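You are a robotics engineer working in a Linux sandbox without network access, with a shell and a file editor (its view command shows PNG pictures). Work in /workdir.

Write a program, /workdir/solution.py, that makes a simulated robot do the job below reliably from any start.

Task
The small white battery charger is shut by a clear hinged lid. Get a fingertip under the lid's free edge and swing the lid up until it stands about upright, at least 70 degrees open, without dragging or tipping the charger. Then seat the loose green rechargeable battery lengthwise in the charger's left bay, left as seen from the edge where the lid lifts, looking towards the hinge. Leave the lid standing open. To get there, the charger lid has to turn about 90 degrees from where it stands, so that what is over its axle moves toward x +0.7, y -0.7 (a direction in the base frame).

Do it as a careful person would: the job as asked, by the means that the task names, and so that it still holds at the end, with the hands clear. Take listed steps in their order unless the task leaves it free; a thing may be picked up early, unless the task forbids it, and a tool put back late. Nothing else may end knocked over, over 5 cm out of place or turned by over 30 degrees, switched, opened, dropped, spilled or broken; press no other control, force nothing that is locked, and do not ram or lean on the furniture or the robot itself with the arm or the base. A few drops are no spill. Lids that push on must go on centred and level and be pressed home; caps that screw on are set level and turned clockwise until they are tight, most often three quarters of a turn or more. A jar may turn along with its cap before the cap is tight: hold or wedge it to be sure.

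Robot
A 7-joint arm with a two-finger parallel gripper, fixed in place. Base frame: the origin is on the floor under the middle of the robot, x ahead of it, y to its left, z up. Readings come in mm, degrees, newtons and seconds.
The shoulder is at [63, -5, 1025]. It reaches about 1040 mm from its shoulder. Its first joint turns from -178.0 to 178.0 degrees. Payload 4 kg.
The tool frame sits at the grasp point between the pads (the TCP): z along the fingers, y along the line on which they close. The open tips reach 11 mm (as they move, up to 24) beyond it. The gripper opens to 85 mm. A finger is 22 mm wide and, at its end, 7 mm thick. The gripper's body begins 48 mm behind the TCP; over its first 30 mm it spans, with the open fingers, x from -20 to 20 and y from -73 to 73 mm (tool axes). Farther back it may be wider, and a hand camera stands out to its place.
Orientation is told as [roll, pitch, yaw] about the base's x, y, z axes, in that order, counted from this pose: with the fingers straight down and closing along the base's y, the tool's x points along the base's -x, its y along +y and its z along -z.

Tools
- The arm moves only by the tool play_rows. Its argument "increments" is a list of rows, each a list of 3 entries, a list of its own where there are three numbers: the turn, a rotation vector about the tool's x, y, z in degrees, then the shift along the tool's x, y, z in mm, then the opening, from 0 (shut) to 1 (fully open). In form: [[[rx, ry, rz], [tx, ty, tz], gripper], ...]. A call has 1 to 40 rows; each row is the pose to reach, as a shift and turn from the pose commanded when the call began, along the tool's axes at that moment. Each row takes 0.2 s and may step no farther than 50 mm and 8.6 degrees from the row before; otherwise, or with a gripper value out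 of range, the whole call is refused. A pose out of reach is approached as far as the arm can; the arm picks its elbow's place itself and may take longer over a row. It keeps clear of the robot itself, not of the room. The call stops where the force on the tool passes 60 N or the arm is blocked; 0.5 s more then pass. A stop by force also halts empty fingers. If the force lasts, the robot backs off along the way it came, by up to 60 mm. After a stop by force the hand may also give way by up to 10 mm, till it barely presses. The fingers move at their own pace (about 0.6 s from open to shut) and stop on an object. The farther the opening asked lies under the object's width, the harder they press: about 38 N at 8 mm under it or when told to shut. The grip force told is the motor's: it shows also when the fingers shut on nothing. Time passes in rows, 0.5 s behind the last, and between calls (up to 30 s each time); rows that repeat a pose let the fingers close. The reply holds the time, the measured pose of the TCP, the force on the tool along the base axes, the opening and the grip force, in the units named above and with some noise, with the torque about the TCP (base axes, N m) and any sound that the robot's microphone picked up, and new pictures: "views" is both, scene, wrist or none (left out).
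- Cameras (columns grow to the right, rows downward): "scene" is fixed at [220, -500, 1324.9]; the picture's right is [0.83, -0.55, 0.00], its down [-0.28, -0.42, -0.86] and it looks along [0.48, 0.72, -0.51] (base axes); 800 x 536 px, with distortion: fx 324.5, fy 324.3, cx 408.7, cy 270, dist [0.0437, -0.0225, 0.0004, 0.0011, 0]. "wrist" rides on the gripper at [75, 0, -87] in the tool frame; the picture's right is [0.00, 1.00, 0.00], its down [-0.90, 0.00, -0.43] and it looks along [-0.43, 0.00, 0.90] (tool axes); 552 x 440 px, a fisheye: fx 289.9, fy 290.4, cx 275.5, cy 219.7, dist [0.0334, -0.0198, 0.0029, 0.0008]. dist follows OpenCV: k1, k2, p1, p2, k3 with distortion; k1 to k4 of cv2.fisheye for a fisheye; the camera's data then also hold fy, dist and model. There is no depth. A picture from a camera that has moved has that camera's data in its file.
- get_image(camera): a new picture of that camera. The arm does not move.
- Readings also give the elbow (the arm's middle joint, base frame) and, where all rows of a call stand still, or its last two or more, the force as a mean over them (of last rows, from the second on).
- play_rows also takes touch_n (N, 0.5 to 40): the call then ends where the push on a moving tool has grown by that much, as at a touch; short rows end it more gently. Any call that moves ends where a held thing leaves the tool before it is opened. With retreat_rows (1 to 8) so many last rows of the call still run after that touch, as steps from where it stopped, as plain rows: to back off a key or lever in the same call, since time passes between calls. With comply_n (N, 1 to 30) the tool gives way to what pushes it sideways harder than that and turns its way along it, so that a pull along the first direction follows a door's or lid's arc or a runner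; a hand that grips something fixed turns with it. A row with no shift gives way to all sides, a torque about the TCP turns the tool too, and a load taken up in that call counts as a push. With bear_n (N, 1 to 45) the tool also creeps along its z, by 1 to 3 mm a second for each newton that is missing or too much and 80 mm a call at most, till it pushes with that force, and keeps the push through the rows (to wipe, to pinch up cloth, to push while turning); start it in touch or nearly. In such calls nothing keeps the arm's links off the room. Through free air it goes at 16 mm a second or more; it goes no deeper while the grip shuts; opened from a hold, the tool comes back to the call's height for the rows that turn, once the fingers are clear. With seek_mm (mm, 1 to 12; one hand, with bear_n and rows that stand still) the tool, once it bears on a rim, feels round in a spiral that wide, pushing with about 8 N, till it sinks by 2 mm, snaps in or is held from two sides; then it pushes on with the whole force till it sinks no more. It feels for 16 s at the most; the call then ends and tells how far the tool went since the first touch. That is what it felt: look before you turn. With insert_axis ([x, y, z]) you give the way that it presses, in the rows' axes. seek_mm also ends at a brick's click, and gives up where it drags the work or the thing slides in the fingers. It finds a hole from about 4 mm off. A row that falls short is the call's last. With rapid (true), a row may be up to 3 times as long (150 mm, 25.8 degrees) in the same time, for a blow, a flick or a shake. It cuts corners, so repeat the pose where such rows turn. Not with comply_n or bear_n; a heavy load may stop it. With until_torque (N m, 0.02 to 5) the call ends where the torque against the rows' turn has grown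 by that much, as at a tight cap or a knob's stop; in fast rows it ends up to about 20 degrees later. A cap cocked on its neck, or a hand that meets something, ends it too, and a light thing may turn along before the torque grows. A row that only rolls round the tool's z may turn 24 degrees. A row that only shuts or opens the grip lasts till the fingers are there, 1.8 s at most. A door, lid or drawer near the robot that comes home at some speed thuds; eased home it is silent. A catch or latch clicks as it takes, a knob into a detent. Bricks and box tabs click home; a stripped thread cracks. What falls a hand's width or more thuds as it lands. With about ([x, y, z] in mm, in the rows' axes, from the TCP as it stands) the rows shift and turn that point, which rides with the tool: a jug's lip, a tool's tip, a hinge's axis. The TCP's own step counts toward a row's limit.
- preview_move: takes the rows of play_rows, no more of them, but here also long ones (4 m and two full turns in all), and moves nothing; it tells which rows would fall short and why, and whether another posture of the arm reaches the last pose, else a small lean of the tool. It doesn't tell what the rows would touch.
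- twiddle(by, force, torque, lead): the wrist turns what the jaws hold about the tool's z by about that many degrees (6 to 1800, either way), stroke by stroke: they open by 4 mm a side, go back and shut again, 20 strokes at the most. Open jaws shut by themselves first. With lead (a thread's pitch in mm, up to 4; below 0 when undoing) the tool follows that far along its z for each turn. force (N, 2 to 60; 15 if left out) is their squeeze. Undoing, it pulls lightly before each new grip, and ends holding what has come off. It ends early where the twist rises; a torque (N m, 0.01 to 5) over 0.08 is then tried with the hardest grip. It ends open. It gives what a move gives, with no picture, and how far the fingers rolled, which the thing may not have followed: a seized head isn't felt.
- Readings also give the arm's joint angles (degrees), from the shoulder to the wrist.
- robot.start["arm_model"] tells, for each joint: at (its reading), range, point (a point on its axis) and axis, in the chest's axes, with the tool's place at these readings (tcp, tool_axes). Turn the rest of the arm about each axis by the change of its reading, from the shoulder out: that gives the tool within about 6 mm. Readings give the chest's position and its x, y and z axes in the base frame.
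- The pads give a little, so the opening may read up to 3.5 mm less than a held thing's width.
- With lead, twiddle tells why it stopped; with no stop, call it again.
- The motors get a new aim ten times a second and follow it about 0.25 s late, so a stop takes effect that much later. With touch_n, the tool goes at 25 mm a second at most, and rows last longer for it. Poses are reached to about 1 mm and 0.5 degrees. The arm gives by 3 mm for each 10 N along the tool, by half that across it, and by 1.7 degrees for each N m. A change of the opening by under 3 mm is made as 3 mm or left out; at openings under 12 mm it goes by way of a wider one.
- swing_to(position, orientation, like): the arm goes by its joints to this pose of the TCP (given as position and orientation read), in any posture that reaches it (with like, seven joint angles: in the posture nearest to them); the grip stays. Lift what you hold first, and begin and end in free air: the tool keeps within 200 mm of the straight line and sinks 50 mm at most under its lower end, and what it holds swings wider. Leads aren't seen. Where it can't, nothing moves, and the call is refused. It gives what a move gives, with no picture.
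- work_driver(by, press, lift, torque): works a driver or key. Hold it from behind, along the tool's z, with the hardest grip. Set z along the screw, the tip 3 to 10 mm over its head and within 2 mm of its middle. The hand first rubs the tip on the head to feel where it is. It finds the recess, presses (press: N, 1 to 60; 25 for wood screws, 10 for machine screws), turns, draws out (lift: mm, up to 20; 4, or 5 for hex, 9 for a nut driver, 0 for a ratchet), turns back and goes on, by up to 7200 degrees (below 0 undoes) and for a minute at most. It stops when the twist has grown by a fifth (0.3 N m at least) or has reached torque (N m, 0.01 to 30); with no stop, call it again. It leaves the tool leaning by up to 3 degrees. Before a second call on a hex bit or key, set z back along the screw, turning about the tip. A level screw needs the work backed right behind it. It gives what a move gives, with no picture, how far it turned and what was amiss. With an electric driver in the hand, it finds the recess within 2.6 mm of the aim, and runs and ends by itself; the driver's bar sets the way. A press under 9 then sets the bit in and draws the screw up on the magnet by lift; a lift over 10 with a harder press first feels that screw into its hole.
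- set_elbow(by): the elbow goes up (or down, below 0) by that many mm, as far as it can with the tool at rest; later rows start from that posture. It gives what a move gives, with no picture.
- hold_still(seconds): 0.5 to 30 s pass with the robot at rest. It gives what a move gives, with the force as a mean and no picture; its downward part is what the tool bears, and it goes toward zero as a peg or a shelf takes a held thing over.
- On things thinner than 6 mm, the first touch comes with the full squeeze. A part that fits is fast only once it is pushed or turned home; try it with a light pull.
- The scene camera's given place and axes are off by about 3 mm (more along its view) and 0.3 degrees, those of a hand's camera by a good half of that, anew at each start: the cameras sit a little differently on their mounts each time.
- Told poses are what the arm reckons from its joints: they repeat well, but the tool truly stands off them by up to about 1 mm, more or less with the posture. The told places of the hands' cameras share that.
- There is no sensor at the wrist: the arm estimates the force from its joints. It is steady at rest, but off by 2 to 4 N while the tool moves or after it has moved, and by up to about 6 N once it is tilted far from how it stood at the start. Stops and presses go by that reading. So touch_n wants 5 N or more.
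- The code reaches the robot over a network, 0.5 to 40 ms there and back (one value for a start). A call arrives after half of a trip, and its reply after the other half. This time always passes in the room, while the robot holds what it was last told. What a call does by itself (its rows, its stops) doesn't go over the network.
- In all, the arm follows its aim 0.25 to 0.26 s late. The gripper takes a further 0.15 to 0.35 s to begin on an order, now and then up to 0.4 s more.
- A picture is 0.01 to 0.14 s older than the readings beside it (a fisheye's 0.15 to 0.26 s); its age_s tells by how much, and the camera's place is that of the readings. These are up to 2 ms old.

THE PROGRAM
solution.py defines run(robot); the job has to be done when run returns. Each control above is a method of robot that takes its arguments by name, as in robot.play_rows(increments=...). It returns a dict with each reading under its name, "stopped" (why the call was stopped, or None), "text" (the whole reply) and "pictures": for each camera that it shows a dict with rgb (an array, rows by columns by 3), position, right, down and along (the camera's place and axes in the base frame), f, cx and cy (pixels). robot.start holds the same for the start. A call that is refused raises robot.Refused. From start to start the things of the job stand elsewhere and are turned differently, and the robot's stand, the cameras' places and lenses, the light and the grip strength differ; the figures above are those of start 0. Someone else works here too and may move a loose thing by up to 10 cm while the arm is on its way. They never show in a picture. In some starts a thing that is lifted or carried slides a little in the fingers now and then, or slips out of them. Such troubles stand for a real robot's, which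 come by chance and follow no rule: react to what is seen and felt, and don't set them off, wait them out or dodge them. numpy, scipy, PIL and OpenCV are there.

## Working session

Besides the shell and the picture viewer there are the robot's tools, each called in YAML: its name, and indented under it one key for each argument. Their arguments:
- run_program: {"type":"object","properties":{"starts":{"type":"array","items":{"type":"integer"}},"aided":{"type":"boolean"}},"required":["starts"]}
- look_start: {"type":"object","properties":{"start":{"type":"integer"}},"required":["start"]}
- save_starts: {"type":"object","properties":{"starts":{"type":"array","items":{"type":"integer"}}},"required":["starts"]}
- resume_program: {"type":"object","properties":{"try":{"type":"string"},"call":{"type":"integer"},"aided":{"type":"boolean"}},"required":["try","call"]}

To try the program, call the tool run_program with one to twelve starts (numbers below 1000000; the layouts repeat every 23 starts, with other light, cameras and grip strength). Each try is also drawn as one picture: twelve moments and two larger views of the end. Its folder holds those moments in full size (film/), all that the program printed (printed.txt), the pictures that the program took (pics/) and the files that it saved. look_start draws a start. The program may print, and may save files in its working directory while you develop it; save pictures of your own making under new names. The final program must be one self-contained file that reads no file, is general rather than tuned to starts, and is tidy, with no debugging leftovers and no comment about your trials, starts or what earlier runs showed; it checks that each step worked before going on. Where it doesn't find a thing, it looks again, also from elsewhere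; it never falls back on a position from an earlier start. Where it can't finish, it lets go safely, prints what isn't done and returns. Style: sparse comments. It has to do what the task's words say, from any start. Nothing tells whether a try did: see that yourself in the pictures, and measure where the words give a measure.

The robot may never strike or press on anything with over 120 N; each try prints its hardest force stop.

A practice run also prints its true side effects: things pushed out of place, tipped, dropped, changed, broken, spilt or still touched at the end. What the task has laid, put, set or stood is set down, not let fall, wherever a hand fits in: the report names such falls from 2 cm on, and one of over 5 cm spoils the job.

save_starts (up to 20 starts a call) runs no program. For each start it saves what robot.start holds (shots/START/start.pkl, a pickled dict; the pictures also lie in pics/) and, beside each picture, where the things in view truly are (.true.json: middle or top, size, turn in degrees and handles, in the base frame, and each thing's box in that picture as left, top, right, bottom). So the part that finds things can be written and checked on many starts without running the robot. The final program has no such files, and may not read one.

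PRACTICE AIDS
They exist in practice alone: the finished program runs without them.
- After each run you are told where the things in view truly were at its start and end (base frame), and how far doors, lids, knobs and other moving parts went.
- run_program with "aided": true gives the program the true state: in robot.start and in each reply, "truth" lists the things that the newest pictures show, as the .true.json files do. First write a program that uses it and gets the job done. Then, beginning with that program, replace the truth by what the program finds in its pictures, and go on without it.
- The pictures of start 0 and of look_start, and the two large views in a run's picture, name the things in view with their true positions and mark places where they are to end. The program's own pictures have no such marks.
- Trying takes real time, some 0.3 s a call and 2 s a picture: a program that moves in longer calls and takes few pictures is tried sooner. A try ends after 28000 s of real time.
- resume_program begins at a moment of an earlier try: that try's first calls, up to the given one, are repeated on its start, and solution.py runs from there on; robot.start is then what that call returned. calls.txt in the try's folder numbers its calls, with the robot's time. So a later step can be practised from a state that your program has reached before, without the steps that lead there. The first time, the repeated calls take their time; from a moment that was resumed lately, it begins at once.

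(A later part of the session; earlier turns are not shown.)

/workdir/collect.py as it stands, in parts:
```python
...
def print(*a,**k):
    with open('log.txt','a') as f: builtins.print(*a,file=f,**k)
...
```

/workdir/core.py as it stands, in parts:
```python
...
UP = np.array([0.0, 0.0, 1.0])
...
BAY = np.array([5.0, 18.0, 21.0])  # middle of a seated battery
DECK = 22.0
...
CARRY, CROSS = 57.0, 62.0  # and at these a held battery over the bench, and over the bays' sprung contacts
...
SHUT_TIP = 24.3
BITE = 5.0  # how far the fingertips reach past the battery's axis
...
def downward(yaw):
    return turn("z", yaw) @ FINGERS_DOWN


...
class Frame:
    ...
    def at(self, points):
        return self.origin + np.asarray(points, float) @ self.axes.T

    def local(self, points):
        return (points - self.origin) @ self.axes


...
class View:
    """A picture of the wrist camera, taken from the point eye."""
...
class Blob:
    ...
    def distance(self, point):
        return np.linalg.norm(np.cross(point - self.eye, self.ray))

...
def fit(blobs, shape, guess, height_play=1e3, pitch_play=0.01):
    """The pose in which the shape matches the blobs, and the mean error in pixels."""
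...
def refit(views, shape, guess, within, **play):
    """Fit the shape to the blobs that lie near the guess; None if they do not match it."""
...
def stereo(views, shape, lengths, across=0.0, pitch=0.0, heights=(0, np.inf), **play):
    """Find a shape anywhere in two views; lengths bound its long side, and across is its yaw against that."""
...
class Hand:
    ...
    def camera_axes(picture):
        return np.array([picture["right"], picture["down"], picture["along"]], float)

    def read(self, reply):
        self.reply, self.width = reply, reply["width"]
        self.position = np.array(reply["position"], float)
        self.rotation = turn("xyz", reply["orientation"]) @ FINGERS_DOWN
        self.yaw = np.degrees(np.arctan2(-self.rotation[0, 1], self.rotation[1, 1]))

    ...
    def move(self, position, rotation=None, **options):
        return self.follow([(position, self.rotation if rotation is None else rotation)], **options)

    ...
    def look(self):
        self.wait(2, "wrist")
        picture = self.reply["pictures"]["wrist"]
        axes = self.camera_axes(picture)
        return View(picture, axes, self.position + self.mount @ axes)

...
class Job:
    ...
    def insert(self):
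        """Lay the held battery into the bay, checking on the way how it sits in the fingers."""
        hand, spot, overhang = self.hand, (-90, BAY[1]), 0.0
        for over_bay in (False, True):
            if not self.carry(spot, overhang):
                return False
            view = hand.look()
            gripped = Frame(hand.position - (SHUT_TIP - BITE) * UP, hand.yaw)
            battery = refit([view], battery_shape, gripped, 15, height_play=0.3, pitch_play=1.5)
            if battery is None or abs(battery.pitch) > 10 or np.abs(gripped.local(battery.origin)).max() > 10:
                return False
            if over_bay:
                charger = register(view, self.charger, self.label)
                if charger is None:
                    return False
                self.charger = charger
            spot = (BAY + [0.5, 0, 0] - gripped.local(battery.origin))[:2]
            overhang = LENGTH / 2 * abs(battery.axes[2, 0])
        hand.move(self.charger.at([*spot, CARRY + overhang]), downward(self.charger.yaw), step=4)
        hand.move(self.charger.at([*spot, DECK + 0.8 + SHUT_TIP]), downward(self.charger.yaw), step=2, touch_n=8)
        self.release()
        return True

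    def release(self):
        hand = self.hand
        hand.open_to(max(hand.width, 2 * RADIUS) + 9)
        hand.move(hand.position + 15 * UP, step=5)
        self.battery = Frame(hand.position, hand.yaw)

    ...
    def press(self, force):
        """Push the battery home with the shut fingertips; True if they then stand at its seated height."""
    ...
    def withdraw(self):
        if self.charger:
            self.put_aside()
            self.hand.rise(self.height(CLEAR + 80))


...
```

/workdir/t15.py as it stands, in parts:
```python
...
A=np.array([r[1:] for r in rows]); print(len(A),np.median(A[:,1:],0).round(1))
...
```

```bash
cd /workdir && ls runs/032_start440/pics/*wrist.png | sed -n '25,30p'; sed -n '66,86p' runs/032_start440/calls.txt | tr '\n' ';'; cat > t18.py <<'E'
import pickle,glob,json,numpy as np,cv2
from core import *
np.set_printoptions(suppress=True,precision=1)
S=pickle.load(open(glob.glob('runs/033_start440/shots.pkl')[0],'rb'))
s=S[26]; mount=s['mount']; C=Frame(*s['charger']); print('mount',mount,'charger',C.origin,C.yaw)
m0=S[0]['mount']
p=s['pictures']['wrist']; ax=Hand.camera_axes(p); nominal=ax@(np.array(p['position'])-s['pose'][0]); print('nominal',nominal)
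F=sorted(glob.glob('runs/032_start440/pics/*wrist.png'))
def load(i):
    d=json.load(open(F[i][:-3]+'json')); d['rgb']=cv2.imread(F[i])[...,::-1].copy(); ax=Hand.camera_axes(d)
    tcp=np.array(d['position'])-nominal@ax
    return View(d,ax,tcp+mount@ax),tcp
for i in (25,26,43,44):
    v,tcp=load(i); g=Frame(tcp-(SHUT_TIP-BITE)*UP,-45.2)
    print(i,'tcp',C.local(tcp))
    for hp,pp in ((0.3,1.5),(1,3),(10,10)):
        b=min(v.blobs,key=lambda b:b.distance(g.origin)); f,e=fit([b],battery_shape,g,height_play=hp,pitch_play=pp)
        print('   ',hp,pp,g.local(f.origin),'yaw %.1f pitch %.1f err %.2f'%(f.yaw,f.pitch,e))
for i in (27,29,31,33,45,47):
    vs=[load(i)[0],load(i+1)[0]]; b=stereo(vs,battery_shape,(33,66),pitch_play=10,heights=(C.origin[2]-10,C.origin[2]+55))
    print(i,C.local(b.origin),'yaw %.1f pitch %.1f'%(b.yaw,b.pitch))
E
python3 t18.py
```

```text
runs/032_start440/pics/099_wrist.png
runs/032_start440/pics/105_wrist.png
runs/032_start440/pics/108_wrist.png
runs/032_start440/pics/118_wrist.png
runs/032_start440/pics/120_wrist.png
runs/032_start440/pics/131_wrist.png
66 114.4 s play_rows;67 116.5 s play_rows;68 118.0 s play_rows;69 118.9 s play_rows;70 120.4 s play_rows;71 127.1 s play_rows;72 128.6 s play_rows;73 129.5 s play_rows;74 131.1 s play_rows;75 137.8 s play_rows;76 139.5 s play_rows;77 140.4 s play_rows;78 142.7 s play_rows;79 144.8 s play_rows;80 146.2 s play_rows;81 149.3 s play_rows;82 150.2 s play_rows;83 151.5 s play_rows;84 153.2 s play_rows;85 154.1 s play_rows;86 155.7 s play_rows;mount [   1.3  -29.8 -114. ] charger [ 612.1 -122.9  740.2] -45.366736821292506
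nominal [   0.3  -29.9 -110.1]
25 tcp [-89.7  18.4  56.7]
    0.3 1.5 [-1.4  0.3 -0.1] yaw -44.8 pitch 1.1 err 0.56
    1 3 [-0.6  0.3 -1.4] yaw -44.8 pitch -0.2 err 0.51
    10 10 [ 1.3  0.3 -4.5] yaw -44.7 pitch -3.7 err 0.41
26 tcp [ 7.1 18.5 62.5]
    0.3 1.5 [-1.9  0.3 -0.1] yaw -45.3 pitch 1.8 err 0.49
    1 3 [-1.6  0.3 -0.5] yaw -45.3 pitch 1.4 err 0.48
    10 10 [-0.9  0.3 -1.7] yaw -45.3 pitch 0.3 err 0.45
43 tcp [-88.9  18.   56.6]
    0.3 1.5 [ 0.8  0.2 -0. ] yaw -44.6 pitch 0.1 err 0.68
    1 3 [ 0.8  0.2 -0.1] yaw -44.7 pitch 0.1 err 0.68
    10 10 [ 1.   0.2 -0.3] yaw -44.7 pitch -0.2 err 0.68
44 tcp [ 5.  18.9 61.6]
    0.3 1.5 [0.3 0.2 0.1] yaw -45.0 pitch -0.3 err 0.63
    1 3 [-0.5  0.2  1.3] yaw -44.9 pitch 0.9 err 0.59
    10 10 [-1.9  0.2  3.5] yaw -44.9 pitch 3.1 err 0.55
27 [ 7.7 17.9 29.2] yaw -44.9 pitch -17.7
29 [ 8.  18.3 29.5] yaw -44.9 pitch -17.3
31 [ 8.2 18.2 29. ] yaw -45.2 pitch -18.7
33 [ 8.5 18.5 29.6] yaw -45.3 pitch -17.6
45 [ 6.7 17.7 27.2] yaw -45.1 pitch 8.8
47 [ 6.2 17.9 21.6] yaw -45.3 pitch -3.3
```

View /workdir/m.png

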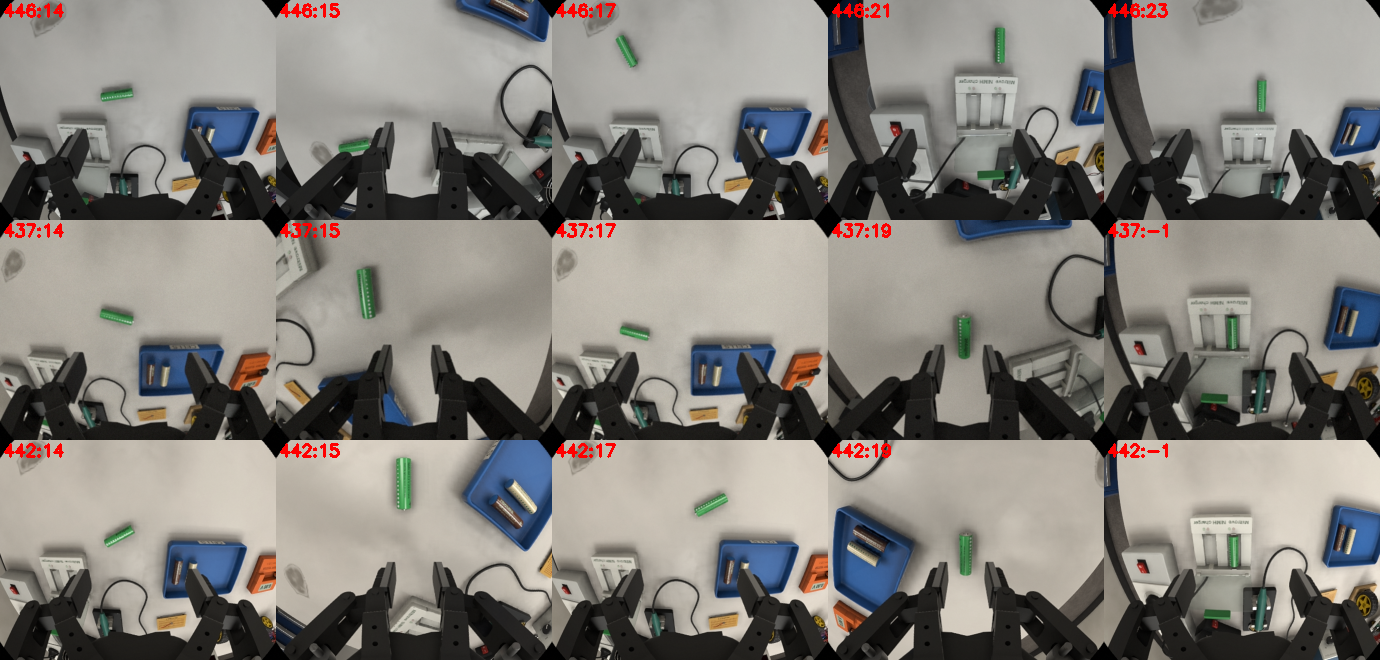

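```bash
cd /workdir && cat > solution.py <<'E'
import numpy as np
def run(robot):
    s = robot.start
    r = robot.play_rows(increments=[[[0,0,0],[0,0,0],0]], views="wrist")
    for q in (s, r):
        T = {t['name']: t for t in q.get('truth') or []}
        b = T.get('rechargeable battery')
        if b:
            d = np.array(b['centre']) - q['position']
            print('in hand', round((d[0]-d[1])/2**.5, 1), round((d[0]+d[1])/2**.5, 1), round(d[2], 1), 'tilt', b['tilt'], 'width', q['width'], b['centre'], q['position'])
E
```

```text
(no output)
```

resume_program:
  try: "032_start440"
  call: 85
  aided: true

```text
start 440: the program ran to its end; ended at 155 s after 1 calls; force stops 0; side effects: nimh is still touched; picture: runs/034_start440/film.png
truly, at the start (base frame, mm): charger lid middle [615.0, -127.0, 772.0], turned to -0.0 degrees (shut 0.0, open 105.0); rechargeable battery middle [602.0, 38.0, 747.0], turned 142.0 degrees; first charger bay top [628.0, -114.0, 754.0], turned -135.0 degrees
truly, at the end (base frame, mm): charger lid middle [644.0, -156.0, 808.0], turned to 96.5 degrees (shut 0.0, open 105.0); rechargeable battery middle [630.0, -116.0, 780.0], turned -46.0 degrees; first charger bay top [628.0, -114.0, 754.0], turned -135.0 degrees; sprung charger contact middle [610.0, -96.0, 760.0], slid to -0.0 (shut 0.0, open 3.0); battery charger middle [612.0, -124.0, 754.0], turned -135.0 degrees; sprung charger contact middle [584.0, -122.0, 760.0], slid to -0.0 (shut 0.0, open 3.0); charger cord middle [623.0, -245.0, 793.0]; soldering iron middle [771.0, -190.0, 776.0], turned -45.0 degrees; long socket rail switch middle [535.0, -238.0, 784.0], turned to 12.0 degrees (shut -12.0, open 12.0); iron cord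 middle [784.0, -112.0, 748.0]; iron rest middle [772.0, -192.0, 761.0], turned -135.0 degrees; charger plug middle [588.0, -291.0, 791.0], turned -135.0 degrees; alkaline battery middle [743.0, 29.0, 751.0], turned -45.0 degrees; alkaline battery middle [766.0, 44.0, 751.0], turned -45.0 degrees; fume fan middle [761.0, -314.0, 805.0], turned -170.0 degrees; fan plug middle [653.0, -356.0, 791.0], turned -135.0 degrees
truly, parts that move: charger lid turns from 0 (shut) to 105 (open) degrees: -0 at the start, -0 to 96.5 on the way, 96.5 at the end; long socket rail switch turns from -12 (shut) to 12 (open) degrees: 12 at the start, 12 to 12 on the way, 12 at the end; test wheel turns from 0 (shut) to 360 (open) degrees: -0 at the start, -0 to -0 on the way, -0 at the end; fan rotor turns from 0 (shut) to 360 (open) degrees: -0 at the start, -0 to -0 on the way, -0 at the end; fan switch turns from -12 (shut) to 12 (open) degrees: -12 at the start, -12 to -12 on the way, -12 at the end; sprung charger contact slides from 0 (shut) to 3 (open) mm: -0 at the start, -0 to -0 on the way, -0 at the end
in hand 0.5 -0.9 -22.8 tilt 2 width 13.9 [630.0, -116.0, 780.0] [630.3, -115.0, 802.8]
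in hand 0.5 -0.9 -22.8 tilt 2 width 13.9 [630.0, -116.0, 780.0] [630.3, -115.0, 802.8]
```

```bash
cd /workdir && cp core.py solution.py && cat t15.py
```

```text
import glob,re,numpy as np
rows=[]
for f in sorted(glob.glob('runs/*/log.txt')):
    L=open(f).read().splitlines()
    for i,l in enumerate(L):
        if 'insert.look' in l and ' bat ' in l and '=> fit' in L[i+1]:
            t=np.array(re.search(r'\[(.*?)\]',l).group(1).split(),float); b=np.array(re.search(r'bat \[(.*?)\]',l).group(1).split(),float)
            loc=np.array(re.search(r'loc \[(.*?)\]',L[i+1]).group(1).split(),float); p=float(re.search(r'pitch (\S+?)\'',L[i+1]).group(1))
            e=re.search(r'\((\d\.\d+)\)',L[i+1])
            rows.append((f[5:-8],t[0],*(b-t),loc[0]-t[0],p,float(e.group(1)) if e else -1))
A=np.array([r[1:] for r in rows]); print(len(A),np.median(A[:,1:],0).round(1))
for r in rows:
    if abs(r[2])>2 or abs(r[4]+19)>1.8 or abs(r[6])>2.2: print(r[0],np.round(r[1:],1))
```

```bash
cd /workdir && cat >> t15.py <<'E'
tx,tz,mx=A[:,1],A[:,3],A[:,4]
print('true x: mean %.2f sd %.2f min %.1f max %.1f'%(tx.mean(),tx.std(),tx.min(),tx.max()))
e=mx-tx; print('measured-true: mean %.2f sd %.2f min %.1f max %.1f'%(e.mean(),e.std(),e.min(),e.max()))
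print('corr',np.corrcoef(tx,mx)[0,1].round(2),'err vs z',np.polyfit(tz+19.3,e,1).round(2))
print('hist true x',np.histogram(tx,np.arange(-4.5,5))[0]); print('hist meas x',np.histogram(mx,np.arange(-4.5,5))[0]); print('hist z',np.histogram(tz+19.3,np.arange(-4.5,5))[0])
E
python3 t15.py
```

```text
99 [  0.    0.  -19.1  -0.1  -0.1   0.5]
013_start212 [  5.4  -0.5  -1.1 -18.7  -0.2  -2.9   0.8]
025_start11 [-90.2  -0.3   0.2 -19.3   0.   -3.6   1.2]
025_start19 [-89.6  -0.2  -0.9 -22.2  -1.9   2.9   0.5]
025_start19 [  7.1   0.   -0.6 -22.2  -2.1   4.2   0.5]
027_start11 [-90.3   0.5   0.9 -19.6   0.   -3.8   1.2]
029_start218 [-90.3   0.5  -0.2 -21.5  -1.5  -0.5   0.6]
029_start218 [  6.7  -0.3  -0.2 -21.9  -1.7  -0.1   0.6]
true x: mean 0.01 sd 0.56 min -1.8 max 1.2
measured-true: mean -0.12 sd 0.68 min -2.1 max 1.4
corr 0.24 err vs z [ 0.5  -0.12]
hist true x [ 0  0  1 11 62 25  0  0  0]
hist meas x [ 0  0  3 12 74 10  0  0  0]
hist z [ 0  3  1 13 55 27  0  0  0]
```

```bash
cd /workdir && python3 - <<'E'
s=open('core.py').read()
old='''            spot = (BAY + [0.5, 0, 0] - gripped.local(battery.origin))[:2]
'''
new='''            offset = gripped.local(battery.origin)
            offset[0] -= np.clip(offset[0], -2.5, 0)  # a sag in the fingers looks like a shift towards the camera
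            spot = (BAY + [0.5, 0, 0] - offset)[:2]
'''
assert old in s; s=s.replace(old,new); open('core.py','w').write(s)
E
awk 'length>120' core.py | wc -l; cp core.py core_v9.py
cat > solution.py <<'E'
E
cat core.py > solution.py; cat >> solution.py <<'E'

def run(robot):
    job = Job(robot); hand = job.hand
    hand.opening = 0
    hand.mount = np.array([1.3, -29.8, -114.0])
    job.charger = Frame([612.1, -122.9, 740.2], -45.37)
    view = hand.look()
    gripped = Frame(hand.position - (SHUT_TIP - BITE) * UP, hand.yaw)
    battery = refit([view], battery_shape, gripped, 15, height_play=0.3, pitch_play=1.5)
    offset = gripped.local(battery.origin); print('seen', offset.round(1))
    offset[0] -= np.clip(offset[0], -2.5, 0)
    spot = (BAY + [0.5, 0, 0] - offset)[:2]
    hand.move(job.charger.at([*spot, CARRY]), downward(job.charger.yaw), step=4)
    hand.move(job.charger.at([*spot, DECK + 0.8 + SHUT_TIP]), downward(job.charger.yaw), step=2, touch_n=8)
    job.release()
    print('home after one press:', job.press(10))
    job.withdraw()
E
```

```text
0
```

resume_program:
  try: "032_start440"
  call: 85
  aided: true

```text
start 440: the program ran to its end; ended at 175 s after 11 calls; force stops 0; side effects: none; picture: runs/035_start440/film.png
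truly, at the start (base frame, mm): charger lid middle [615.0, -127.0, 772.0], turned to -0.0 degrees (shut 0.0, open 105.0); rechargeable battery middle [602.0, 38.0, 747.0], turned 142.0 degrees; first charger bay top [628.0, -114.0, 754.0], turned -135.0 degrees
truly, at the end (base frame, mm): charger lid middle [645.0, -157.0, 808.0], turned to 96.4 degrees (shut 0.0, open 105.0); rechargeable battery middle [628.0, -116.0, 761.0], turned -45.0 degrees; first charger bay top [629.0, -115.0, 754.0], turned -135.0 degrees; battery charger middle [613.0, -124.0, 754.0], turned -135.0 degrees; charger cord middle [623.0, -246.0, 793.0]; soldering iron middle [771.0, -190.0, 776.0], turned -45.0 degrees; long socket rail switch middle [535.0, -238.0, 784.0], turned to 12.0 degrees (shut -12.0, open 12.0); charger plug middle [588.0, -291.0, 791.0], turned -135.0 degrees; iron cord middle [784.0, -112.0, 748.0]; iron rest middle [772.0, -192.0, 761.0], turned -135.0 degrees; fan rotor middle [761.0, -310.0, 820.0], turned to -0.0 degrees (shut 0.0, open 360.0); alkaline battery middle [743.0, 29.0, 751.0], turned -45.0 degrees; fume fan middle [761.0, -314.0, 805.0], turned -170.0 degrees; fan plug middle [653.0, -356.0, 791.0], turned -135.0 degrees; alkaline battery middle [766.0, 44.0, 751.0], turned -45.0 degrees; fan cord middle [703.0, -357.0, 811.0]
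truly, parts that move: charger lid turns from 0 (shut) to 105 (open) degrees: -0 at the start, -0 to 96.5 on the way, 96.4 at the end; sprung charger contact slides from 0 (shut) to 3 (open) mm: -0 at the start, -0 to 1.2 on the way, -0 at the end; long socket rail switch turns from -12 (shut) to 12 (open) degrees: 12 at the start, 12 to 12 on the way, 12 at the end; fan rotor turns from 0 (shut) to 360 (open) degrees: -0 at the start, -0 to -0 on the way, -0 at the end
seen [-1.9  0.3 -0.1]
home after one press: True
```

```bash
cd /workdir && cp core.py solution.py && diff solution.py core_v8.py
```

```text
667,669c667
<             offset = gripped.local(battery.origin)
<             offset[0] -= np.clip(offset[0], -2.5, 0)  # a sag in the fingers looks like a shift towards the camera
<             spot = (BAY + [0.5, 0, 0] - offset)[:2]
---
>             spot = (BAY + [0.5, 0, 0] - gripped.local(battery.origin))[:2]
```

run_program:
  starts: [447,448,449,450,451,452,453,454,455,456,457,458]

```text
start 447: the program ran to its end; ended at 195 s after 97 calls; force stops 0; side effects: none; picture: runs/036_start447/film.png
truly, at the start (base frame, mm): charger lid middle [721.0, -91.0, 772.0], turned to -0.0 degrees (shut 0.0, open 105.0); rechargeable battery middle [681.0, 94.0, 747.0], turned 37.0 degrees; first charger bay top [734.0, -79.0, 754.0], turned -135.0 degrees
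truly, at the end (base frame, mm): charger lid middle [750.0, -121.0, 808.0], turned to 96.5 degrees (shut 0.0, open 105.0); rechargeable battery middle [734.0, -80.0, 761.0], turned -45.0 degrees; first charger bay top [734.0, -79.0, 754.0], turned -135.0 degrees; battery charger middle [718.0, -88.0, 754.0], turned -135.0 degrees; charger cord middle [729.0, -210.0, 793.0]; soldering iron middle [877.0, -155.0, 776.0], turned -45.0 degrees; long socket rail switch middle [641.0, -203.0, 784.0], turned to 12.0 degrees (shut -12.0, open 12.0); charger plug middle [694.0, -256.0, 791.0], turned -135.0 degrees; iron cord middle [890.0, -76.0, 748.0]; alkaline battery middle [849.0, 65.0, 751.0], turned -45.0 degrees; iron rest middle [878.0, -156.0, 761.0], turned -135.0 degrees; alkaline battery middle [873.0, 79.0, 751.0], turned -45.0 degrees; fan rotor middle [867.0, -275.0, 820.0], turned to -0.0 degrees (shut 0.0, open 360.0); fan switch middle [833.0, -248.0, 755.0], turned to -12.0 degrees (shut -12.0, open 12.0); fume fan middle [867.0, -278.0, 805.0], turned -170.0 degrees; blue battery tray middle [887.0, 103.0, 751.0], turned -135.0 degrees
truly, parts that move: charger lid turns from 0 (shut) to 105 (open) degrees: -0 at the start, -0 to 96.5 on the way, 96.5 at the end; long socket rail switch turns from -12 (shut) to 12 (open) degrees: 12 at the start, 12 to 12 on the way, 12 at the end; fan switch turns from -12 (shut) to 12 (open) degrees: -12 at the start, -12 to -12 on the way, -12 at the end; fan rotor turns from 0 (shut) to 360 (open) degrees: -0 at the start, -0 to -0 on the way, -0 at the end; sprung charger contact slides from 0 (shut) to 3 (open) mm: -0 at the start, -0 to 1.2 on the way, -0 at the end; temperature dial turns from 0 (shut) to 270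 (open) degrees: 0 at the start, 0 to 0 on the way, 0 at the end; test wheel turns from 0 (shut) to 360 (open) degrees: -0 at the start, -0 to -0 on the way, -0 at the end; tester plunger slides from 0 (shut) to 8 (open) mm: -0 at the start, -0 to -0 on the way, -0 at the end
The battery was not picked up; looking for it again.
Done: the battery is seated and the lid stands 97 degrees open.

start 448: the program ran to its end; ended at 209 s after 107 calls; force stops 0; side effects: none; picture: runs/036_start448/film.png
truly, at the start (base frame, mm): charger lid middle [685.0, -56.0, 772.0], turned to -0.0 degrees (shut 0.0, open 105.0); rechargeable battery middle [694.0, 141.0, 747.0], turned -120.0 degrees; first charger bay top [699.0, -44.0, 754.0], turned -135.0 degrees; long socket rail switch middle [606.0, -167.0, 784.0], turned to 12.0 degrees (shut -12.0, open 12.0); charger plug middle [659.0, -220.0, 791.0], turned -135.0 degrees; charger cord middle [694.0, -174.0, 793.0]; battery charger middle [682.0, -53.0, 754.0], turned -135.0 degrees; fan plug middle [724.0, -286.0, 791.0], turned -135.0 degrees; fan cord middle [774.0, -286.0, 811.0]; fan rotor middle [831.0, -239.0, 820.0], turned to -0.0 degrees (shut 0.0, open 360.0)
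truly, at the end (base frame, mm): charger lid middle [715.0, -85.0, 808.0], turned to 96.3 degrees (shut 0.0, open 105.0); rechargeable battery middle [699.0, -44.0, 761.0], turned -45.0 degrees; first charger bay top [699.0, -44.0, 754.0], turned -135.0 degrees; battery charger middle [683.0, -53.0, 754.0], turned -135.0 degrees; charger cord middle [694.0, -175.0, 793.0]; soldering iron middle [841.0, -120.0, 776.0], turned -45.0 degrees; long socket rail switch middle [606.0, -167.0, 784.0], turned to 12.0 degrees (shut -12.0, open 12.0); charger plug middle [659.0, -220.0, 791.0], turned -135.0 degrees; iron cord middle [854.0, -41.0, 748.0]; alkaline battery middle [814.0, 100.0, 751.0], turned -45.0 degrees; iron rest middle [843.0, -121.0, 761.0], turned -135.0 degrees; alkaline battery middle [837.0, 115.0, 751.0], turned -45.0 degrees; fan rotor middle [831.0, -239.0, 820.0], turned to -0.0 degrees (shut 0.0, open 360.0); fan switch middle [798.0, -213.0, 755.0], turned to -12.0 degrees (shut -12.0, open 12.0); fume fan middle [832.0, -243.0, 805.0], turned -170.0 degrees; blue battery tray middle [852.0, 138.0, 751.0], turned -135.0 degrees
truly, parts that move: charger lid turns from 0 (shut) to 105 (open) degrees: -0 at the start, -0 to 96.3 on the way, 96.3 at the end; long socket rail switch turns from -12 (shut) to 12 (open) degrees: 12 at the start, 12 to 12 on the way, 12 at the end; fan rotor turns from 0 (shut) to 360 (open) degrees: -0 at the start, -0 to -0 on the way, -0 at the end; fan switch turns from -12 (shut) to 12 (open) degrees: -12 at the start, -12 to -12 on the way, -12 at the end; sprung charger contact slides from 0 (shut) to 3 (open) mm: -0 at the start, -0 to 1.2 on the way, -0 at the end; test wheel turns from 0 (shut) to 360 (open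) degrees: -0 at the start, -0 to -0 on the way, -0 at the end; tester plunger slides from 0 (shut) to 8 (open) mm: -0 at the start, -0 to -0 on the way, -0 at the end
The battery slipped out of the fingers.
Done: the battery is seated and the lid stands 96 degrees open.

start 449: the program ran to its end; ended at 198 s after 108 calls; force stops 0; side effects: none; picture: runs/036_start449/film.png
truly, at the start (base frame, mm): charger lid middle [685.0, -127.0, 772.0], turned to -0.0 degrees (shut 0.0, open 105.0); rechargeable battery middle [577.0, 103.0, 747.0], turned -33.0 degrees; first charger bay top [699.0, -114.0, 754.0], turned -135.0 degrees
truly, at the end (base frame, mm): charger lid middle [715.0, -157.0, 808.0], turned to 96.3 degrees (shut 0.0, open 105.0); rechargeable battery middle [699.0, -116.0, 761.0], turned -45.0 degrees; first charger bay top [700.0, -115.0, 754.0], turned -135.0 degrees; battery charger middle [683.0, -125.0, 754.0], turned -135.0 degrees; charger cord middle [694.0, -246.0, 793.0]; soldering iron middle [841.0, -191.0, 776.0], turned -45.0 degrees; long socket rail switch middle [606.0, -238.0, 784.0], turned to 12.0 degrees (shut -12.0, open 12.0); charger plug middle [659.0, -291.0, 791.0], turned -135.0 degrees; iron cord middle [854.0, -112.0, 748.0]; alkaline battery middle [814.0, 29.0, 751.0], turned -45.0 degrees; iron rest middle [843.0, -192.0, 761.0], turned -135.0 degrees; alkaline battery middle [837.0, 44.0, 751.0], turned -45.0 degrees; fan rotor middle [831.0, -310.0, 820.0], turned to -0.0 degrees (shut 0.0, open 360.0); fan switch middle [798.0, -283.0, 755.0], turned to -12.0 degrees (shut -12.0, open 12.0); fume fan middle [832.0, -314.0, 805.0], turned -170.0 degrees; blue battery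 tray middle [852.0, 67.0, 751.0], turned -135.0 degrees
truly, parts that move: charger lid turns from 0 (shut) to 105 (open) degrees: -0 at the start, -0 to 96.3 on the way, 96.3 at the end; long socket rail switch turns from -12 (shut) to 12 (open) degrees: 12 at the start, 12 to 12 on the way, 12 at the end; fan switch turns from -12 (shut) to 12 (open) degrees: -12 at the start, -12 to -12 on the way, -12 at the end; fan rotor turns from 0 (shut) to 360 (open) degrees: -0 at the start, -0 to -0 on the way, -0 at the end; test wheel turns from 0 (shut) to 360 (open) degrees: -0 at the start, -0 to -0 on the way, -0 at the end; sprung charger contact slides from 0 (shut) to 3 (open) mm: -0 at the start, -0 to 1.2 on the way, -0 at the end
The battery slipped out of the fingers.
Done: the battery is seated and the lid stands 97 degrees open.

start 450: the program ran to its end; ended at 241 s after 132 calls; force stops 0; side effects: none; picture: runs/036_start450/film.png
truly, at the start (base frame, mm): charger lid middle [650.0, -91.0, 772.0], turned to -0.0 degrees (shut 0.0, open 105.0); rechargeable battery middle [558.0, 159.0, 747.0], turned -104.0 degrees; first charger bay top [663.0, -79.0, 754.0], turned -135.0 degrees
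truly, at the end (base frame, mm): charger lid middle [679.0, -121.0, 808.0], turned to 96.3 degrees (shut 0.0, open 105.0); rechargeable battery middle [664.0, -79.0, 761.0], turned -45.0 degrees; first charger bay top [664.0, -79.0, 754.0], turned -135.0 degrees; battery charger middle [647.0, -88.0, 754.0], turned -135.0 degrees; charger cord middle [658.0, -210.0, 793.0]; soldering iron middle [806.0, -155.0, 776.0], turned -45.0 degrees; long socket rail switch middle [570.0, -203.0, 784.0], turned to 12.0 degrees (shut -12.0, open 12.0); charger plug middle [624.0, -256.0, 791.0], turned -135.0 degrees; iron cord middle [819.0, -77.0, 748.0]; alkaline battery middle [779.0, 64.0, 751.0], turned -45.0 degrees; iron rest middle [807.0, -157.0, 761.0], turned -135.0 degrees; alkaline battery middle [802.0, 79.0, 751.0], turned -45.0 degrees; fan rotor middle [796.0, -275.0, 820.0], turned to -0.0 degrees (shut 0.0, open 360.0); fan switch middle [763.0, -248.0, 755.0], turned to -12.0 degrees (shut -12.0, open 12.0); fume fan middle [796.0, -278.0, 805.0], turned -170.0 degrees; blue battery tray middle [817.0, 103.0, 751.0], turned -135.0 degrees
truly, parts that move: charger lid turns from 0 (shut) to 105 (open) degrees: -0 at the start, -0 to 96.3 on the way, 96.3 at the end; long socket rail switch turns from -12 (shut) to 12 (open) degrees: 12 at the start, 12 to 12 on the way, 12 at the end; fan rotor turns from 0 (shut) to 360 (open) degrees: -0 at the start, -0 to -0 on the way, -0 at the end; fan switch turns from -12 (shut) to 12 (open) degrees: -12 at the start, -12 to -12 on the way, -12 at the end; sprung charger contact slides from 0 (shut) to 3 (open) mm: -0 at the start, -0 to 0.8 on the way, -0 at the end; test wheel turns from 0 (shut) to 360 (open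) degrees: -0 at the start, -0 to -0 on the way, -0 at the end
The battery slipped out of the fingers.
The battery slipped out of the fingers.
Done: the battery is seated and the lid stands 96 degrees open.

start 451: the program ran to its end; ended at 147 s after 81 calls; force stops 0; side effects: none; picture: runs/036_start451/film.png
truly, at the start (base frame, mm): charger lid middle [685.0, -56.0, 772.0], turned to -0.0 degrees (shut 0.0, open 105.0); rechargeable battery middle [612.0, 230.0, 747.0], turned -111.0 degrees; first charger bay top [699.0, -44.0, 754.0], turned -135.0 degrees; battery charger middle [682.0, -53.0, 754.0], turned -135.0 degrees
truly, at the end (base frame, mm): charger lid middle [715.0, -86.0, 808.0], turned to 96.9 degrees (shut 0.0, open 105.0); rechargeable battery middle [700.0, -43.0, 761.0], turned -45.0 degrees; first charger bay top [699.0, -44.0, 754.0], turned -135.0 degrees; battery charger middle [683.0, -53.0, 754.0], turned -135.0 degrees; charger cord middle [694.0, -175.0, 793.0]; soldering iron middle [841.0, -120.0, 776.0], turned -45.0 degrees; long socket rail switch middle [606.0, -167.0, 784.0], turned to 12.0 degrees (shut -12.0, open 12.0); charger plug middle [659.0, -221.0, 791.0], turned -135.0 degrees; iron cord middle [854.0, -41.0, 748.0]; alkaline battery middle [814.0, 100.0, 751.0], turned -45.0 degrees; iron rest middle [843.0, -121.0, 761.0], turned -135.0 degrees; alkaline battery middle [837.0, 115.0, 751.0], turned -45.0 degrees; fan rotor middle [831.0, -240.0, 820.0], turned to -0.0 degrees (shut 0.0, open 360.0); fan switch middle [798.0, -213.0, 755.0], turned to -12.0 degrees (shut -12.0, open 12.0); fume fan middle [832.0, -243.0, 805.0], turned -170.0 degrees; blue battery tray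 middle [852.0, 138.0, 751.0], turned -135.0 degrees
truly, parts that move: charger lid turns from 0 (shut) to 105 (open) degrees: -0 at the start, -0 to 96.9 on the way, 96.9 at the end; long socket rail switch turns from -12 (shut) to 12 (open) degrees: 12 at the start, 12 to 12 on the way, 12 at the end; fan rotor turns from 0 (shut) to 360 (open) degrees: -0 at the start, -0 to -0 on the way, -0 at the end; fan switch turns from -12 (shut) to 12 (open) degrees: -12 at the start, -12 to -12 on the way, -12 at the end; sprung charger contact slides from 0 (shut) to 3 (open) mm: -0 at the start, -0 to 1.2 on the way, -0 at the end; test wheel turns from 0 (shut) to 360 (open) degrees: -0 at the start, -0 to -0 on the way, -0 at the end; tester plunger slides from 0 (shut) to 8 (open) mm: -0 at the start, -0 to -0 on the way, -0 at the end
Done: the battery is seated and the lid stands 98 degrees open.

start 452: the program ran to its end; ended at 156 s after 79 calls; force stops 0; side effects: none; picture: runs/036_start452/film.png
truly, at the start (base frame, mm): charger lid middle [685.0, -127.0, 772.0], turned to -0.0 degrees (shut 0.0, open 105.0); rechargeable battery middle [689.0, 126.0, 747.0], turned 80.0 degrees; first charger bay top [699.0, -114.0, 754.0], turned -135.0 degrees; long socket rail switch middle [606.0, -238.0, 784.0], turned to 12.0 degrees (shut -12.0, open 12.0); charger plug middle [659.0, -291.0, 791.0], turned -135.0 degrees
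truly, at the end (base frame, mm): charger lid middle [715.0, -156.0, 808.0], turned to 95.7 degrees (shut 0.0, open 105.0); rechargeable battery middle [700.0, -115.0, 761.0], turned -45.0 degrees; first charger bay top [700.0, -115.0, 754.0], turned -135.0 degrees; battery charger middle [683.0, -124.0, 754.0], turned -135.0 degrees; charger cord middle [694.0, -245.0, 793.0]; soldering iron middle [841.0, -190.0, 776.0], turned -45.0 degrees; long socket rail switch middle [606.0, -238.0, 784.0], turned to 12.0 degrees (shut -12.0, open 12.0); charger plug middle [659.0, -291.0, 791.0], turned -135.0 degrees; iron cord middle [854.0, -112.0, 748.0]; alkaline battery middle [814.0, 29.0, 751.0], turned -45.0 degrees; iron rest middle [843.0, -192.0, 761.0], turned -135.0 degrees; alkaline battery middle [837.0, 44.0, 751.0], turned -45.0 degrees; fan rotor middle [831.0, -310.0, 820.0], turned to -0.0 degrees (shut 0.0, open 360.0); fan switch middle [798.0, -283.0, 755.0], turned to -12.0 degrees (shut -12.0, open 12.0); fume fan middle [832.0, -314.0, 805.0], turned -170.0 degrees; blue battery tray middle [852.0, 67.0, 751.0], turned -135.0 degrees
truly, parts that move: charger lid turns from 0 (shut) to 105 (open) degrees: -0 at the start, -0 to 95.7 on the way, 95.7 at the end; long socket rail switch turns from -12 (shut) to 12 (open) degrees: 12 at the start, 12 to 12 on the way, 12 at the end; fan rotor turns from 0 (shut) to 360 (open) degrees: -0 at the start, -0 to -0 on the way, -0 at the end; fan switch turns from -12 (shut) to 12 (open) degrees: -12 at the start, -12 to -12 on the way, -12 at the end; test wheel turns from 0 (shut) to 360 (open) degrees: -0 at the start, -0 to -0 on the way, -0 at the end; sprung charger contact slides from 0 (shut) to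 3 (open) mm: -0 at the start, -0 to 1.2 on the way, -0 at the end; tester plunger slides from 0 (shut) to 8 (open) mm: -0 at the start, -0 to -0 on the way, -0 at the end
Done: the battery is seated and the lid stands 96 degrees open.

start 453: the program ran to its end; ended at 147 s after 81 calls; force stops 0; side effects: none; picture: runs/036_start453/film.png
truly, at the start (base frame, mm): charger lid middle [685.0, -56.0, 772.0], turned to -0.0 degrees (shut 0.0, open 105.0); rechargeable battery middle [616.0, 114.0, 747.0], turned -118.0 degrees; first charger bay top [699.0, -44.0, 754.0], turned -135.0 degrees
truly, at the end (base frame, mm): charger lid middle [715.0, -85.0, 808.0], turned to 96.2 degrees (shut 0.0, open 105.0); rechargeable battery middle [699.0, -44.0, 761.0], turned -45.0 degrees; first charger bay top [699.0, -44.0, 754.0], turned -135.0 degrees; battery charger middle [683.0, -53.0, 754.0], turned -135.0 degrees; charger cord middle [694.0, -175.0, 793.0]; soldering iron middle [841.0, -120.0, 776.0], turned -45.0 degrees; long socket rail switch middle [606.0, -167.0, 784.0], turned to 12.0 degrees (shut -12.0, open 12.0); charger plug middle [659.0, -221.0, 791.0], turned -135.0 degrees; iron cord middle [854.0, -41.0, 748.0]; alkaline battery middle [814.0, 100.0, 751.0], turned -45.0 degrees; iron rest middle [843.0, -121.0, 761.0], turned -135.0 degrees; alkaline battery middle [837.0, 115.0, 751.0], turned -45.0 degrees; fan rotor middle [831.0, -240.0, 820.0], turned to -0.0 degrees (shut 0.0, open 360.0); fan switch middle [798.0, -213.0, 755.0], turned to -12.0 degrees (shut -12.0, open 12.0); fume fan middle [832.0, -243.0, 805.0], turned -170.0 degrees; blue battery tray middle [852.0, 138.0, 751.0], turned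 -135.0 degrees
truly, parts that move: charger lid turns from 0 (shut) to 105 (open) degrees: -0 at the start, -0 to 96.2 on the way, 96.2 at the end; long socket rail switch turns from -12 (shut) to 12 (open) degrees: 12 at the start, 12 to 12 on the way, 12 at the end; fan rotor turns from 0 (shut) to 360 (open) degrees: -0 at the start, -0 to -0 on the way, -0 at the end; fan switch turns from -12 (shut) to 12 (open) degrees: -12 at the start, -12 to -12 on the way, -12 at the end; sprung charger contact slides from 0 (shut) to 3 (open) mm: -0 at the start, -0 to 1.2 on the way, -0 at the end; test wheel turns from 0 (shut) to 360 (open) degrees: -0 at the start, -0 to -0 on the way, -0 at the end
Done: the battery is seated and the lid stands 96 degrees open.

start 454: the program ran to its end; ended at 225 s after 117 calls; force stops 0; side effects: none; picture: runs/036_start454/film.png
truly, at the start (base frame, mm): charger lid middle [650.0, -91.0, 772.0], turned to -0.0 degrees (shut 0.0, open 105.0); rechargeable battery middle [536.0, 154.0, 747.0], turned -161.0 degrees; first charger bay top [663.0, -79.0, 754.0], turned -135.0 degrees; long socket rail switch middle [570.0, -203.0, 784.0], turned to 12.0 degrees (shut -12.0, open 12.0); charger plug middle [624.0, -256.0, 791.0], turned -135.0 degrees; charger cord middle [658.0, -210.0, 793.0]; fan plug middle [689.0, -321.0, 791.0], turned -135.0 degrees; fan cord middle [738.0, -321.0, 811.0]; battery charger middle [647.0, -88.0, 754.0], turned -135.0 degrees; station plug middle [754.0, -386.0, 791.0], turned -135.0 degrees; fume fan middle [796.0, -278.0, 805.0], turned -170.0 degrees
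truly, at the end (base frame, mm): charger lid middle [679.0, -120.0, 808.0], turned to 96.1 degrees (shut 0.0, open 105.0); rechargeable battery middle [664.0, -79.0, 761.0], turned -45.0 degrees; first charger bay top [664.0, -79.0, 754.0], turned -135.0 degrees; battery charger middle [647.0, -88.0, 754.0], turned -135.0 degrees; charger cord middle [658.0, -210.0, 793.0]; soldering iron middle [806.0, -155.0, 776.0], turned -45.0 degrees; long socket rail switch middle [570.0, -203.0, 784.0], turned to 12.0 degrees (shut -12.0, open 12.0); charger plug middle [624.0, -256.0, 791.0], turned -135.0 degrees; iron cord middle [819.0, -76.0, 748.0]; alkaline battery middle [779.0, 65.0, 751.0], turned -45.0 degrees; iron rest middle [807.0, -156.0, 761.0], turned -135.0 degrees; alkaline battery middle [802.0, 79.0, 751.0], turned -45.0 degrees; fan rotor middle [796.0, -275.0, 820.0], turned to -0.0 degrees (shut 0.0, open 360.0); fan switch middle [763.0, -248.0, 755.0], turned to -12.0 degrees (shut -12.0, open 12.0); fume fan middle [796.0, -278.0, 805.0], turned -170.0 degrees; blue battery tray middle [817.0, 103.0, 751.0], turned -135.0 degrees
truly, parts that move: charger lid turns from 0 (shut) to 105 (open) degrees: -0 at the start, -0 to 96.1 on the way, 96.1 at the end; long socket rail switch turns from -12 (shut) to 12 (open) degrees: 12 at the start, 12 to 12 on the way, 12 at the end; fan rotor turns from 0 (shut) to 360 (open) degrees: -0 at the start, -0 to -0 on the way, -0 at the end; fan switch turns from -12 (shut) to 12 (open) degrees: -12 at the start, -12 to -12 on the way, -12 at the end; sprung charger contact slides from 0 (shut) to 3 (open) mm: -0 at the start, -0 to 1.2 on the way, -0 at the end; test wheel turns from 0 (shut) to 360 (open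) degrees: -0 at the start, -0 to -0 on the way, -0 at the end
The battery slipped out of the fingers.
The battery was not picked up; looking for it again.
Done: the battery is seated and the lid stands 96 degrees open.

start 455: the program ran to its end; ended at 161 s after 83 calls; force stops 0; side effects: none; picture: runs/036_start455/film.png
truly, at the start (base frame, mm): charger lid middle [650.0, -162.0, 772.0], turned to -0.0 degrees (shut 0.0, open 105.0); rechargeable battery middle [532.0, 29.0, 747.0], turned 35.0 degrees; first charger bay top [663.0, -150.0, 754.0], turned -135.0 degrees
truly, at the end (base frame, mm): charger lid middle [680.0, -192.0, 808.0], turned to 96.8 degrees (shut 0.0, open 105.0); rechargeable battery middle [663.0, -151.0, 761.0], turned -45.0 degrees; first charger bay top [664.0, -150.0, 754.0], turned -135.0 degrees; battery charger middle [648.0, -159.0, 754.0], turned -135.0 degrees; charger cord middle [659.0, -281.0, 793.0]; soldering iron middle [806.0, -226.0, 776.0], turned -45.0 degrees; long socket rail switch middle [570.0, -273.0, 784.0], turned to 12.0 degrees (shut -12.0, open 12.0); charger plug middle [624.0, -327.0, 791.0], turned -135.0 degrees; iron cord middle [819.0, -147.0, 748.0]; alkaline battery middle [779.0, -6.0, 751.0], turned -45.0 degrees; iron rest middle [807.0, -227.0, 761.0], turned -135.0 degrees; alkaline battery middle [802.0, 9.0, 751.0], turned -45.0 degrees; fan rotor middle [796.0, -345.0, 820.0], turned to -0.0 degrees (shut 0.0, open 360.0); fan switch middle [763.0, -319.0, 755.0], turned to -12.0 degrees (shut -12.0, open 12.0); fume fan middle [796.0, -349.0, 805.0], turned -170.0 degrees; blue battery tray middle [817.0, 32.0, 751.0], turned -135.0 degrees
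truly, parts that move: charger lid turns from 0 (shut) to 105 (open) degrees: -0 at the start, -0 to 96.8 on the way, 96.8 at the end; long socket rail switch turns from -12 (shut) to 12 (open) degrees: 12 at the start, 12 to 12 on the way, 12 at the end; test wheel turns from 0 (shut) to 360 (open) degrees: -0 at the start, -0 to -0 on the way, -0 at the end; fan switch turns from -12 (shut) to 12 (open) degrees: -12 at the start, -12 to -12 on the way, -12 at the end; fan rotor turns from 0 (shut) to 360 (open) degrees: -0 at the start, -0 to -0 on the way, -0 at the end; sprung charger contact slides from 0 (shut) to 3 (open) mm: -0 at the start, -0 to 0.7 on the way, -0 at the end
Done: the battery is seated and the lid stands 97 degrees open.

start 456: the program ran to its end; ended at 154 s after 80 calls; force stops 0; side effects: none; picture: runs/036_start456/film.png
truly, at the start (base frame, mm): charger lid middle [721.0, -91.0, 772.0], turned to -0.0 degrees (shut 0.0, open 105.0); rechargeable battery middle [761.0, 51.0, 747.0], turned -174.0 degrees; first charger bay top [734.0, -79.0, 754.0], turned -135.0 degrees; long socket rail switch middle [641.0, -203.0, 784.0], turned to 12.0 degrees (shut -12.0, open 12.0); battery charger middle [718.0, -88.0, 754.0], turned -135.0 degrees; charger plug middle [694.0, -256.0, 791.0], turned -135.0 degrees; charger cord middle [729.0, -210.0, 793.0]
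truly, at the end (base frame, mm): charger lid middle [750.0, -121.0, 808.0], turned to 96.5 degrees (shut 0.0, open 105.0); rechargeable battery middle [735.0, -79.0, 761.0], turned -45.0 degrees; first charger bay top [734.0, -79.0, 754.0], turned -135.0 degrees; battery charger middle [718.0, -88.0, 754.0], turned -135.0 degrees; charger cord middle [729.0, -210.0, 793.0]; soldering iron middle [877.0, -155.0, 776.0], turned -45.0 degrees; long socket rail switch middle [641.0, -203.0, 784.0], turned to 12.0 degrees (shut -12.0, open 12.0); charger plug middle [694.0, -256.0, 791.0], turned -135.0 degrees; iron cord middle [890.0, -76.0, 748.0]; alkaline battery middle [849.0, 65.0, 751.0], turned -45.0 degrees; iron rest middle [878.0, -156.0, 761.0], turned -135.0 degrees; alkaline battery middle [873.0, 79.0, 751.0], turned -45.0 degrees; fan rotor middle [867.0, -275.0, 820.0], turned to -0.0 degrees (shut 0.0, open 360.0); fan switch middle [833.0, -248.0, 755.0], turned to -12.0 degrees (shut -12.0, open 12.0); fume fan middle [867.0, -278.0, 805.0], turned -170.0 degrees; blue battery tray middle [887.0, 103.0, 751.0], turned -135.0 degrees
truly, parts that move: charger lid turns from 0 (shut) to 105 (open) degrees: -0 at the start, -0 to 96.5 on the way, 96.5 at the end; long socket rail switch turns from -12 (shut) to 12 (open) degrees: 12 at the start, 12 to 12 on the way, 12 at the end; fan switch turns from -12 (shut) to 12 (open) degrees: -12 at the start, -12 to -12 on the way, -12 at the end; fan rotor turns from 0 (shut) to 360 (open) degrees: -0 at the start, -0 to -0 on the way, -0 at the end; sprung charger contact slides from 0 (shut) to 3 (open) mm: -0 at the start, -0 to 1.2 on the way, -0 at the end; test wheel turns from 0 (shut) to 360 (open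) degrees: -0 at the start, -0 to -0 on the way, -0 at the end
Done: the battery is seated and the lid stands 96 degrees open.

start 457: the program ran to its end; ended at 239 s after 128 calls; force stops 0; side effects: none; picture: runs/036_start457/film.png
truly, at the start (base frame, mm): charger lid middle [721.0, -91.0, 772.0], turned to -0.0 degrees (shut 0.0, open 105.0); rechargeable battery middle [578.0, 194.0, 747.0], turned 90.0 degrees; first charger bay top [734.0, -79.0, 754.0], turned -135.0 degrees
truly, at the end (base frame, mm): charger lid middle [750.0, -121.0, 808.0], turned to 96.4 degrees (shut 0.0, open 105.0); rechargeable battery middle [734.0, -80.0, 761.0], turned -45.0 degrees; first charger bay top [734.0, -79.0, 754.0], turned -135.0 degrees; battery charger middle [718.0, -89.0, 754.0], turned -135.0 degrees; charger cord middle [729.0, -210.0, 793.0]; soldering iron middle [877.0, -155.0, 776.0], turned -45.0 degrees; long socket rail switch middle [641.0, -203.0, 784.0], turned to 12.0 degrees (shut -12.0, open 12.0); charger plug middle [694.0, -256.0, 791.0], turned -135.0 degrees; iron cord middle [890.0, -77.0, 748.0]; alkaline battery middle [849.0, 64.0, 751.0], turned -45.0 degrees; iron rest middle [878.0, -157.0, 761.0], turned -135.0 degrees; alkaline battery middle [873.0, 79.0, 751.0], turned -45.0 degrees; fan rotor middle [867.0, -275.0, 820.0], turned to -0.0 degrees (shut 0.0, open 360.0); fan switch middle [833.0, -248.0, 755.0], turned to -12.0 degrees (shut -12.0, open 12.0); fume fan middle [867.0, -278.0, 805.0], turned -170.0 degrees; blue battery tray middle [887.0, 103.0, 751.0], turned -135.0 degrees
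truly, parts that move: charger lid turns from 0 (shut) to 105 (open) degrees: -0 at the start, -0 to 96.4 on the way, 96.4 at the end; long socket rail switch turns from -12 (shut) to 12 (open) degrees: 12 at the start, 12 to 12 on the way, 12 at the end; fan switch turns from -12 (shut) to 12 (open) degrees: -12 at the start, -12 to -12 on the way, -12 at the end; fan rotor turns from 0 (shut) to 360 (open) degrees: -0 at the start, -0 to -0 on the way, -0 at the end; sprung charger contact slides from 0 (shut) to 3 (open) mm: -0 at the start, -0 to 1.2 on the way, -0 at the end; test wheel turns from 0 (shut) to 360 (open) degrees: -0 at the start, -0 to -0 on the way, -0 at the end
The battery slipped out of the fingers.
The battery slipped out of the fingers.
Done: the battery is seated and the lid stands 96 degrees open.

start 458: the program ran to its end; ended at 229 s after 116 calls; force stops 0; side effects: none; picture: runs/036_start458/film.png
truly, at the start (base frame, mm): charger lid middle [685.0, -127.0, 772.0], turned to -0.0 degrees (shut 0.0, open 105.0); rechargeable battery middle [651.0, -18.0, 747.0], turned 156.0 degrees; first charger bay top [699.0, -114.0, 754.0], turned -135.0 degrees; alkaline battery middle [814.0, 29.0, 751.0], turned -45.0 degrees
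truly, at the end (base frame, mm): charger lid middle [715.0, -157.0, 808.0], turned to 96.0 degrees (shut 0.0, open 105.0); rechargeable battery middle [701.0, -114.0, 761.0], turned -45.0 degrees; first charger bay top [700.0, -115.0, 754.0], turned -135.0 degrees; battery charger middle [683.0, -124.0, 754.0], turned -135.0 degrees; charger cord middle [694.0, -246.0, 793.0]; soldering iron middle [841.0, -190.0, 776.0], turned -45.0 degrees; long socket rail switch middle [606.0, -238.0, 784.0], turned to 12.0 degrees (shut -12.0, open 12.0); charger plug middle [659.0, -291.0, 791.0], turned -135.0 degrees; iron cord middle [854.0, -112.0, 748.0]; alkaline battery middle [814.0, 29.0, 751.0], turned -45.0 degrees; iron rest middle [843.0, -192.0, 761.0], turned -135.0 degrees; alkaline battery middle [837.0, 44.0, 751.0], turned -45.0 degrees; fan rotor middle [831.0, -310.0, 820.0], turned to -0.0 degrees (shut 0.0, open 360.0); fan switch middle [798.0, -283.0, 755.0], turned to -12.0 degrees (shut -12.0, open 12.0); fume fan middle [832.0, -314.0, 805.0], turned -170.0 degrees; blue battery tray middle [852.0, 67.0, 751.0], turned -135.0 degrees
truly, parts that move: charger lid turns from 0 (shut) to 105 (open) degrees: -0 at the start, -0 to 96 on the way, 96 at the end; long socket rail switch turns from -12 (shut) to 12 (open) degrees: 12 at the start, 12 to 12 on the way, 12 at the end; fan switch turns from -12 (shut) to 12 (open) degrees: -12 at the start, -12 to -12 on the way, -12 at the end; fan rotor turns from 0 (shut) to 360 (open) degrees: -0 at the start, -0 to -0 on the way, -0 at the end; test wheel turns from 0 (shut) to 360 (open) degrees: -0 at the start, -0 to -0 on the way, -0 at the end; sprung charger contact slides from 0 (shut) to 3 (open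) mm: -0 at the start, -0 to 1.2 on the way, -0 at the end
The battery was not picked up; looking for it again.
Done: the battery is seated and the lid stands 96 degrees open.
```

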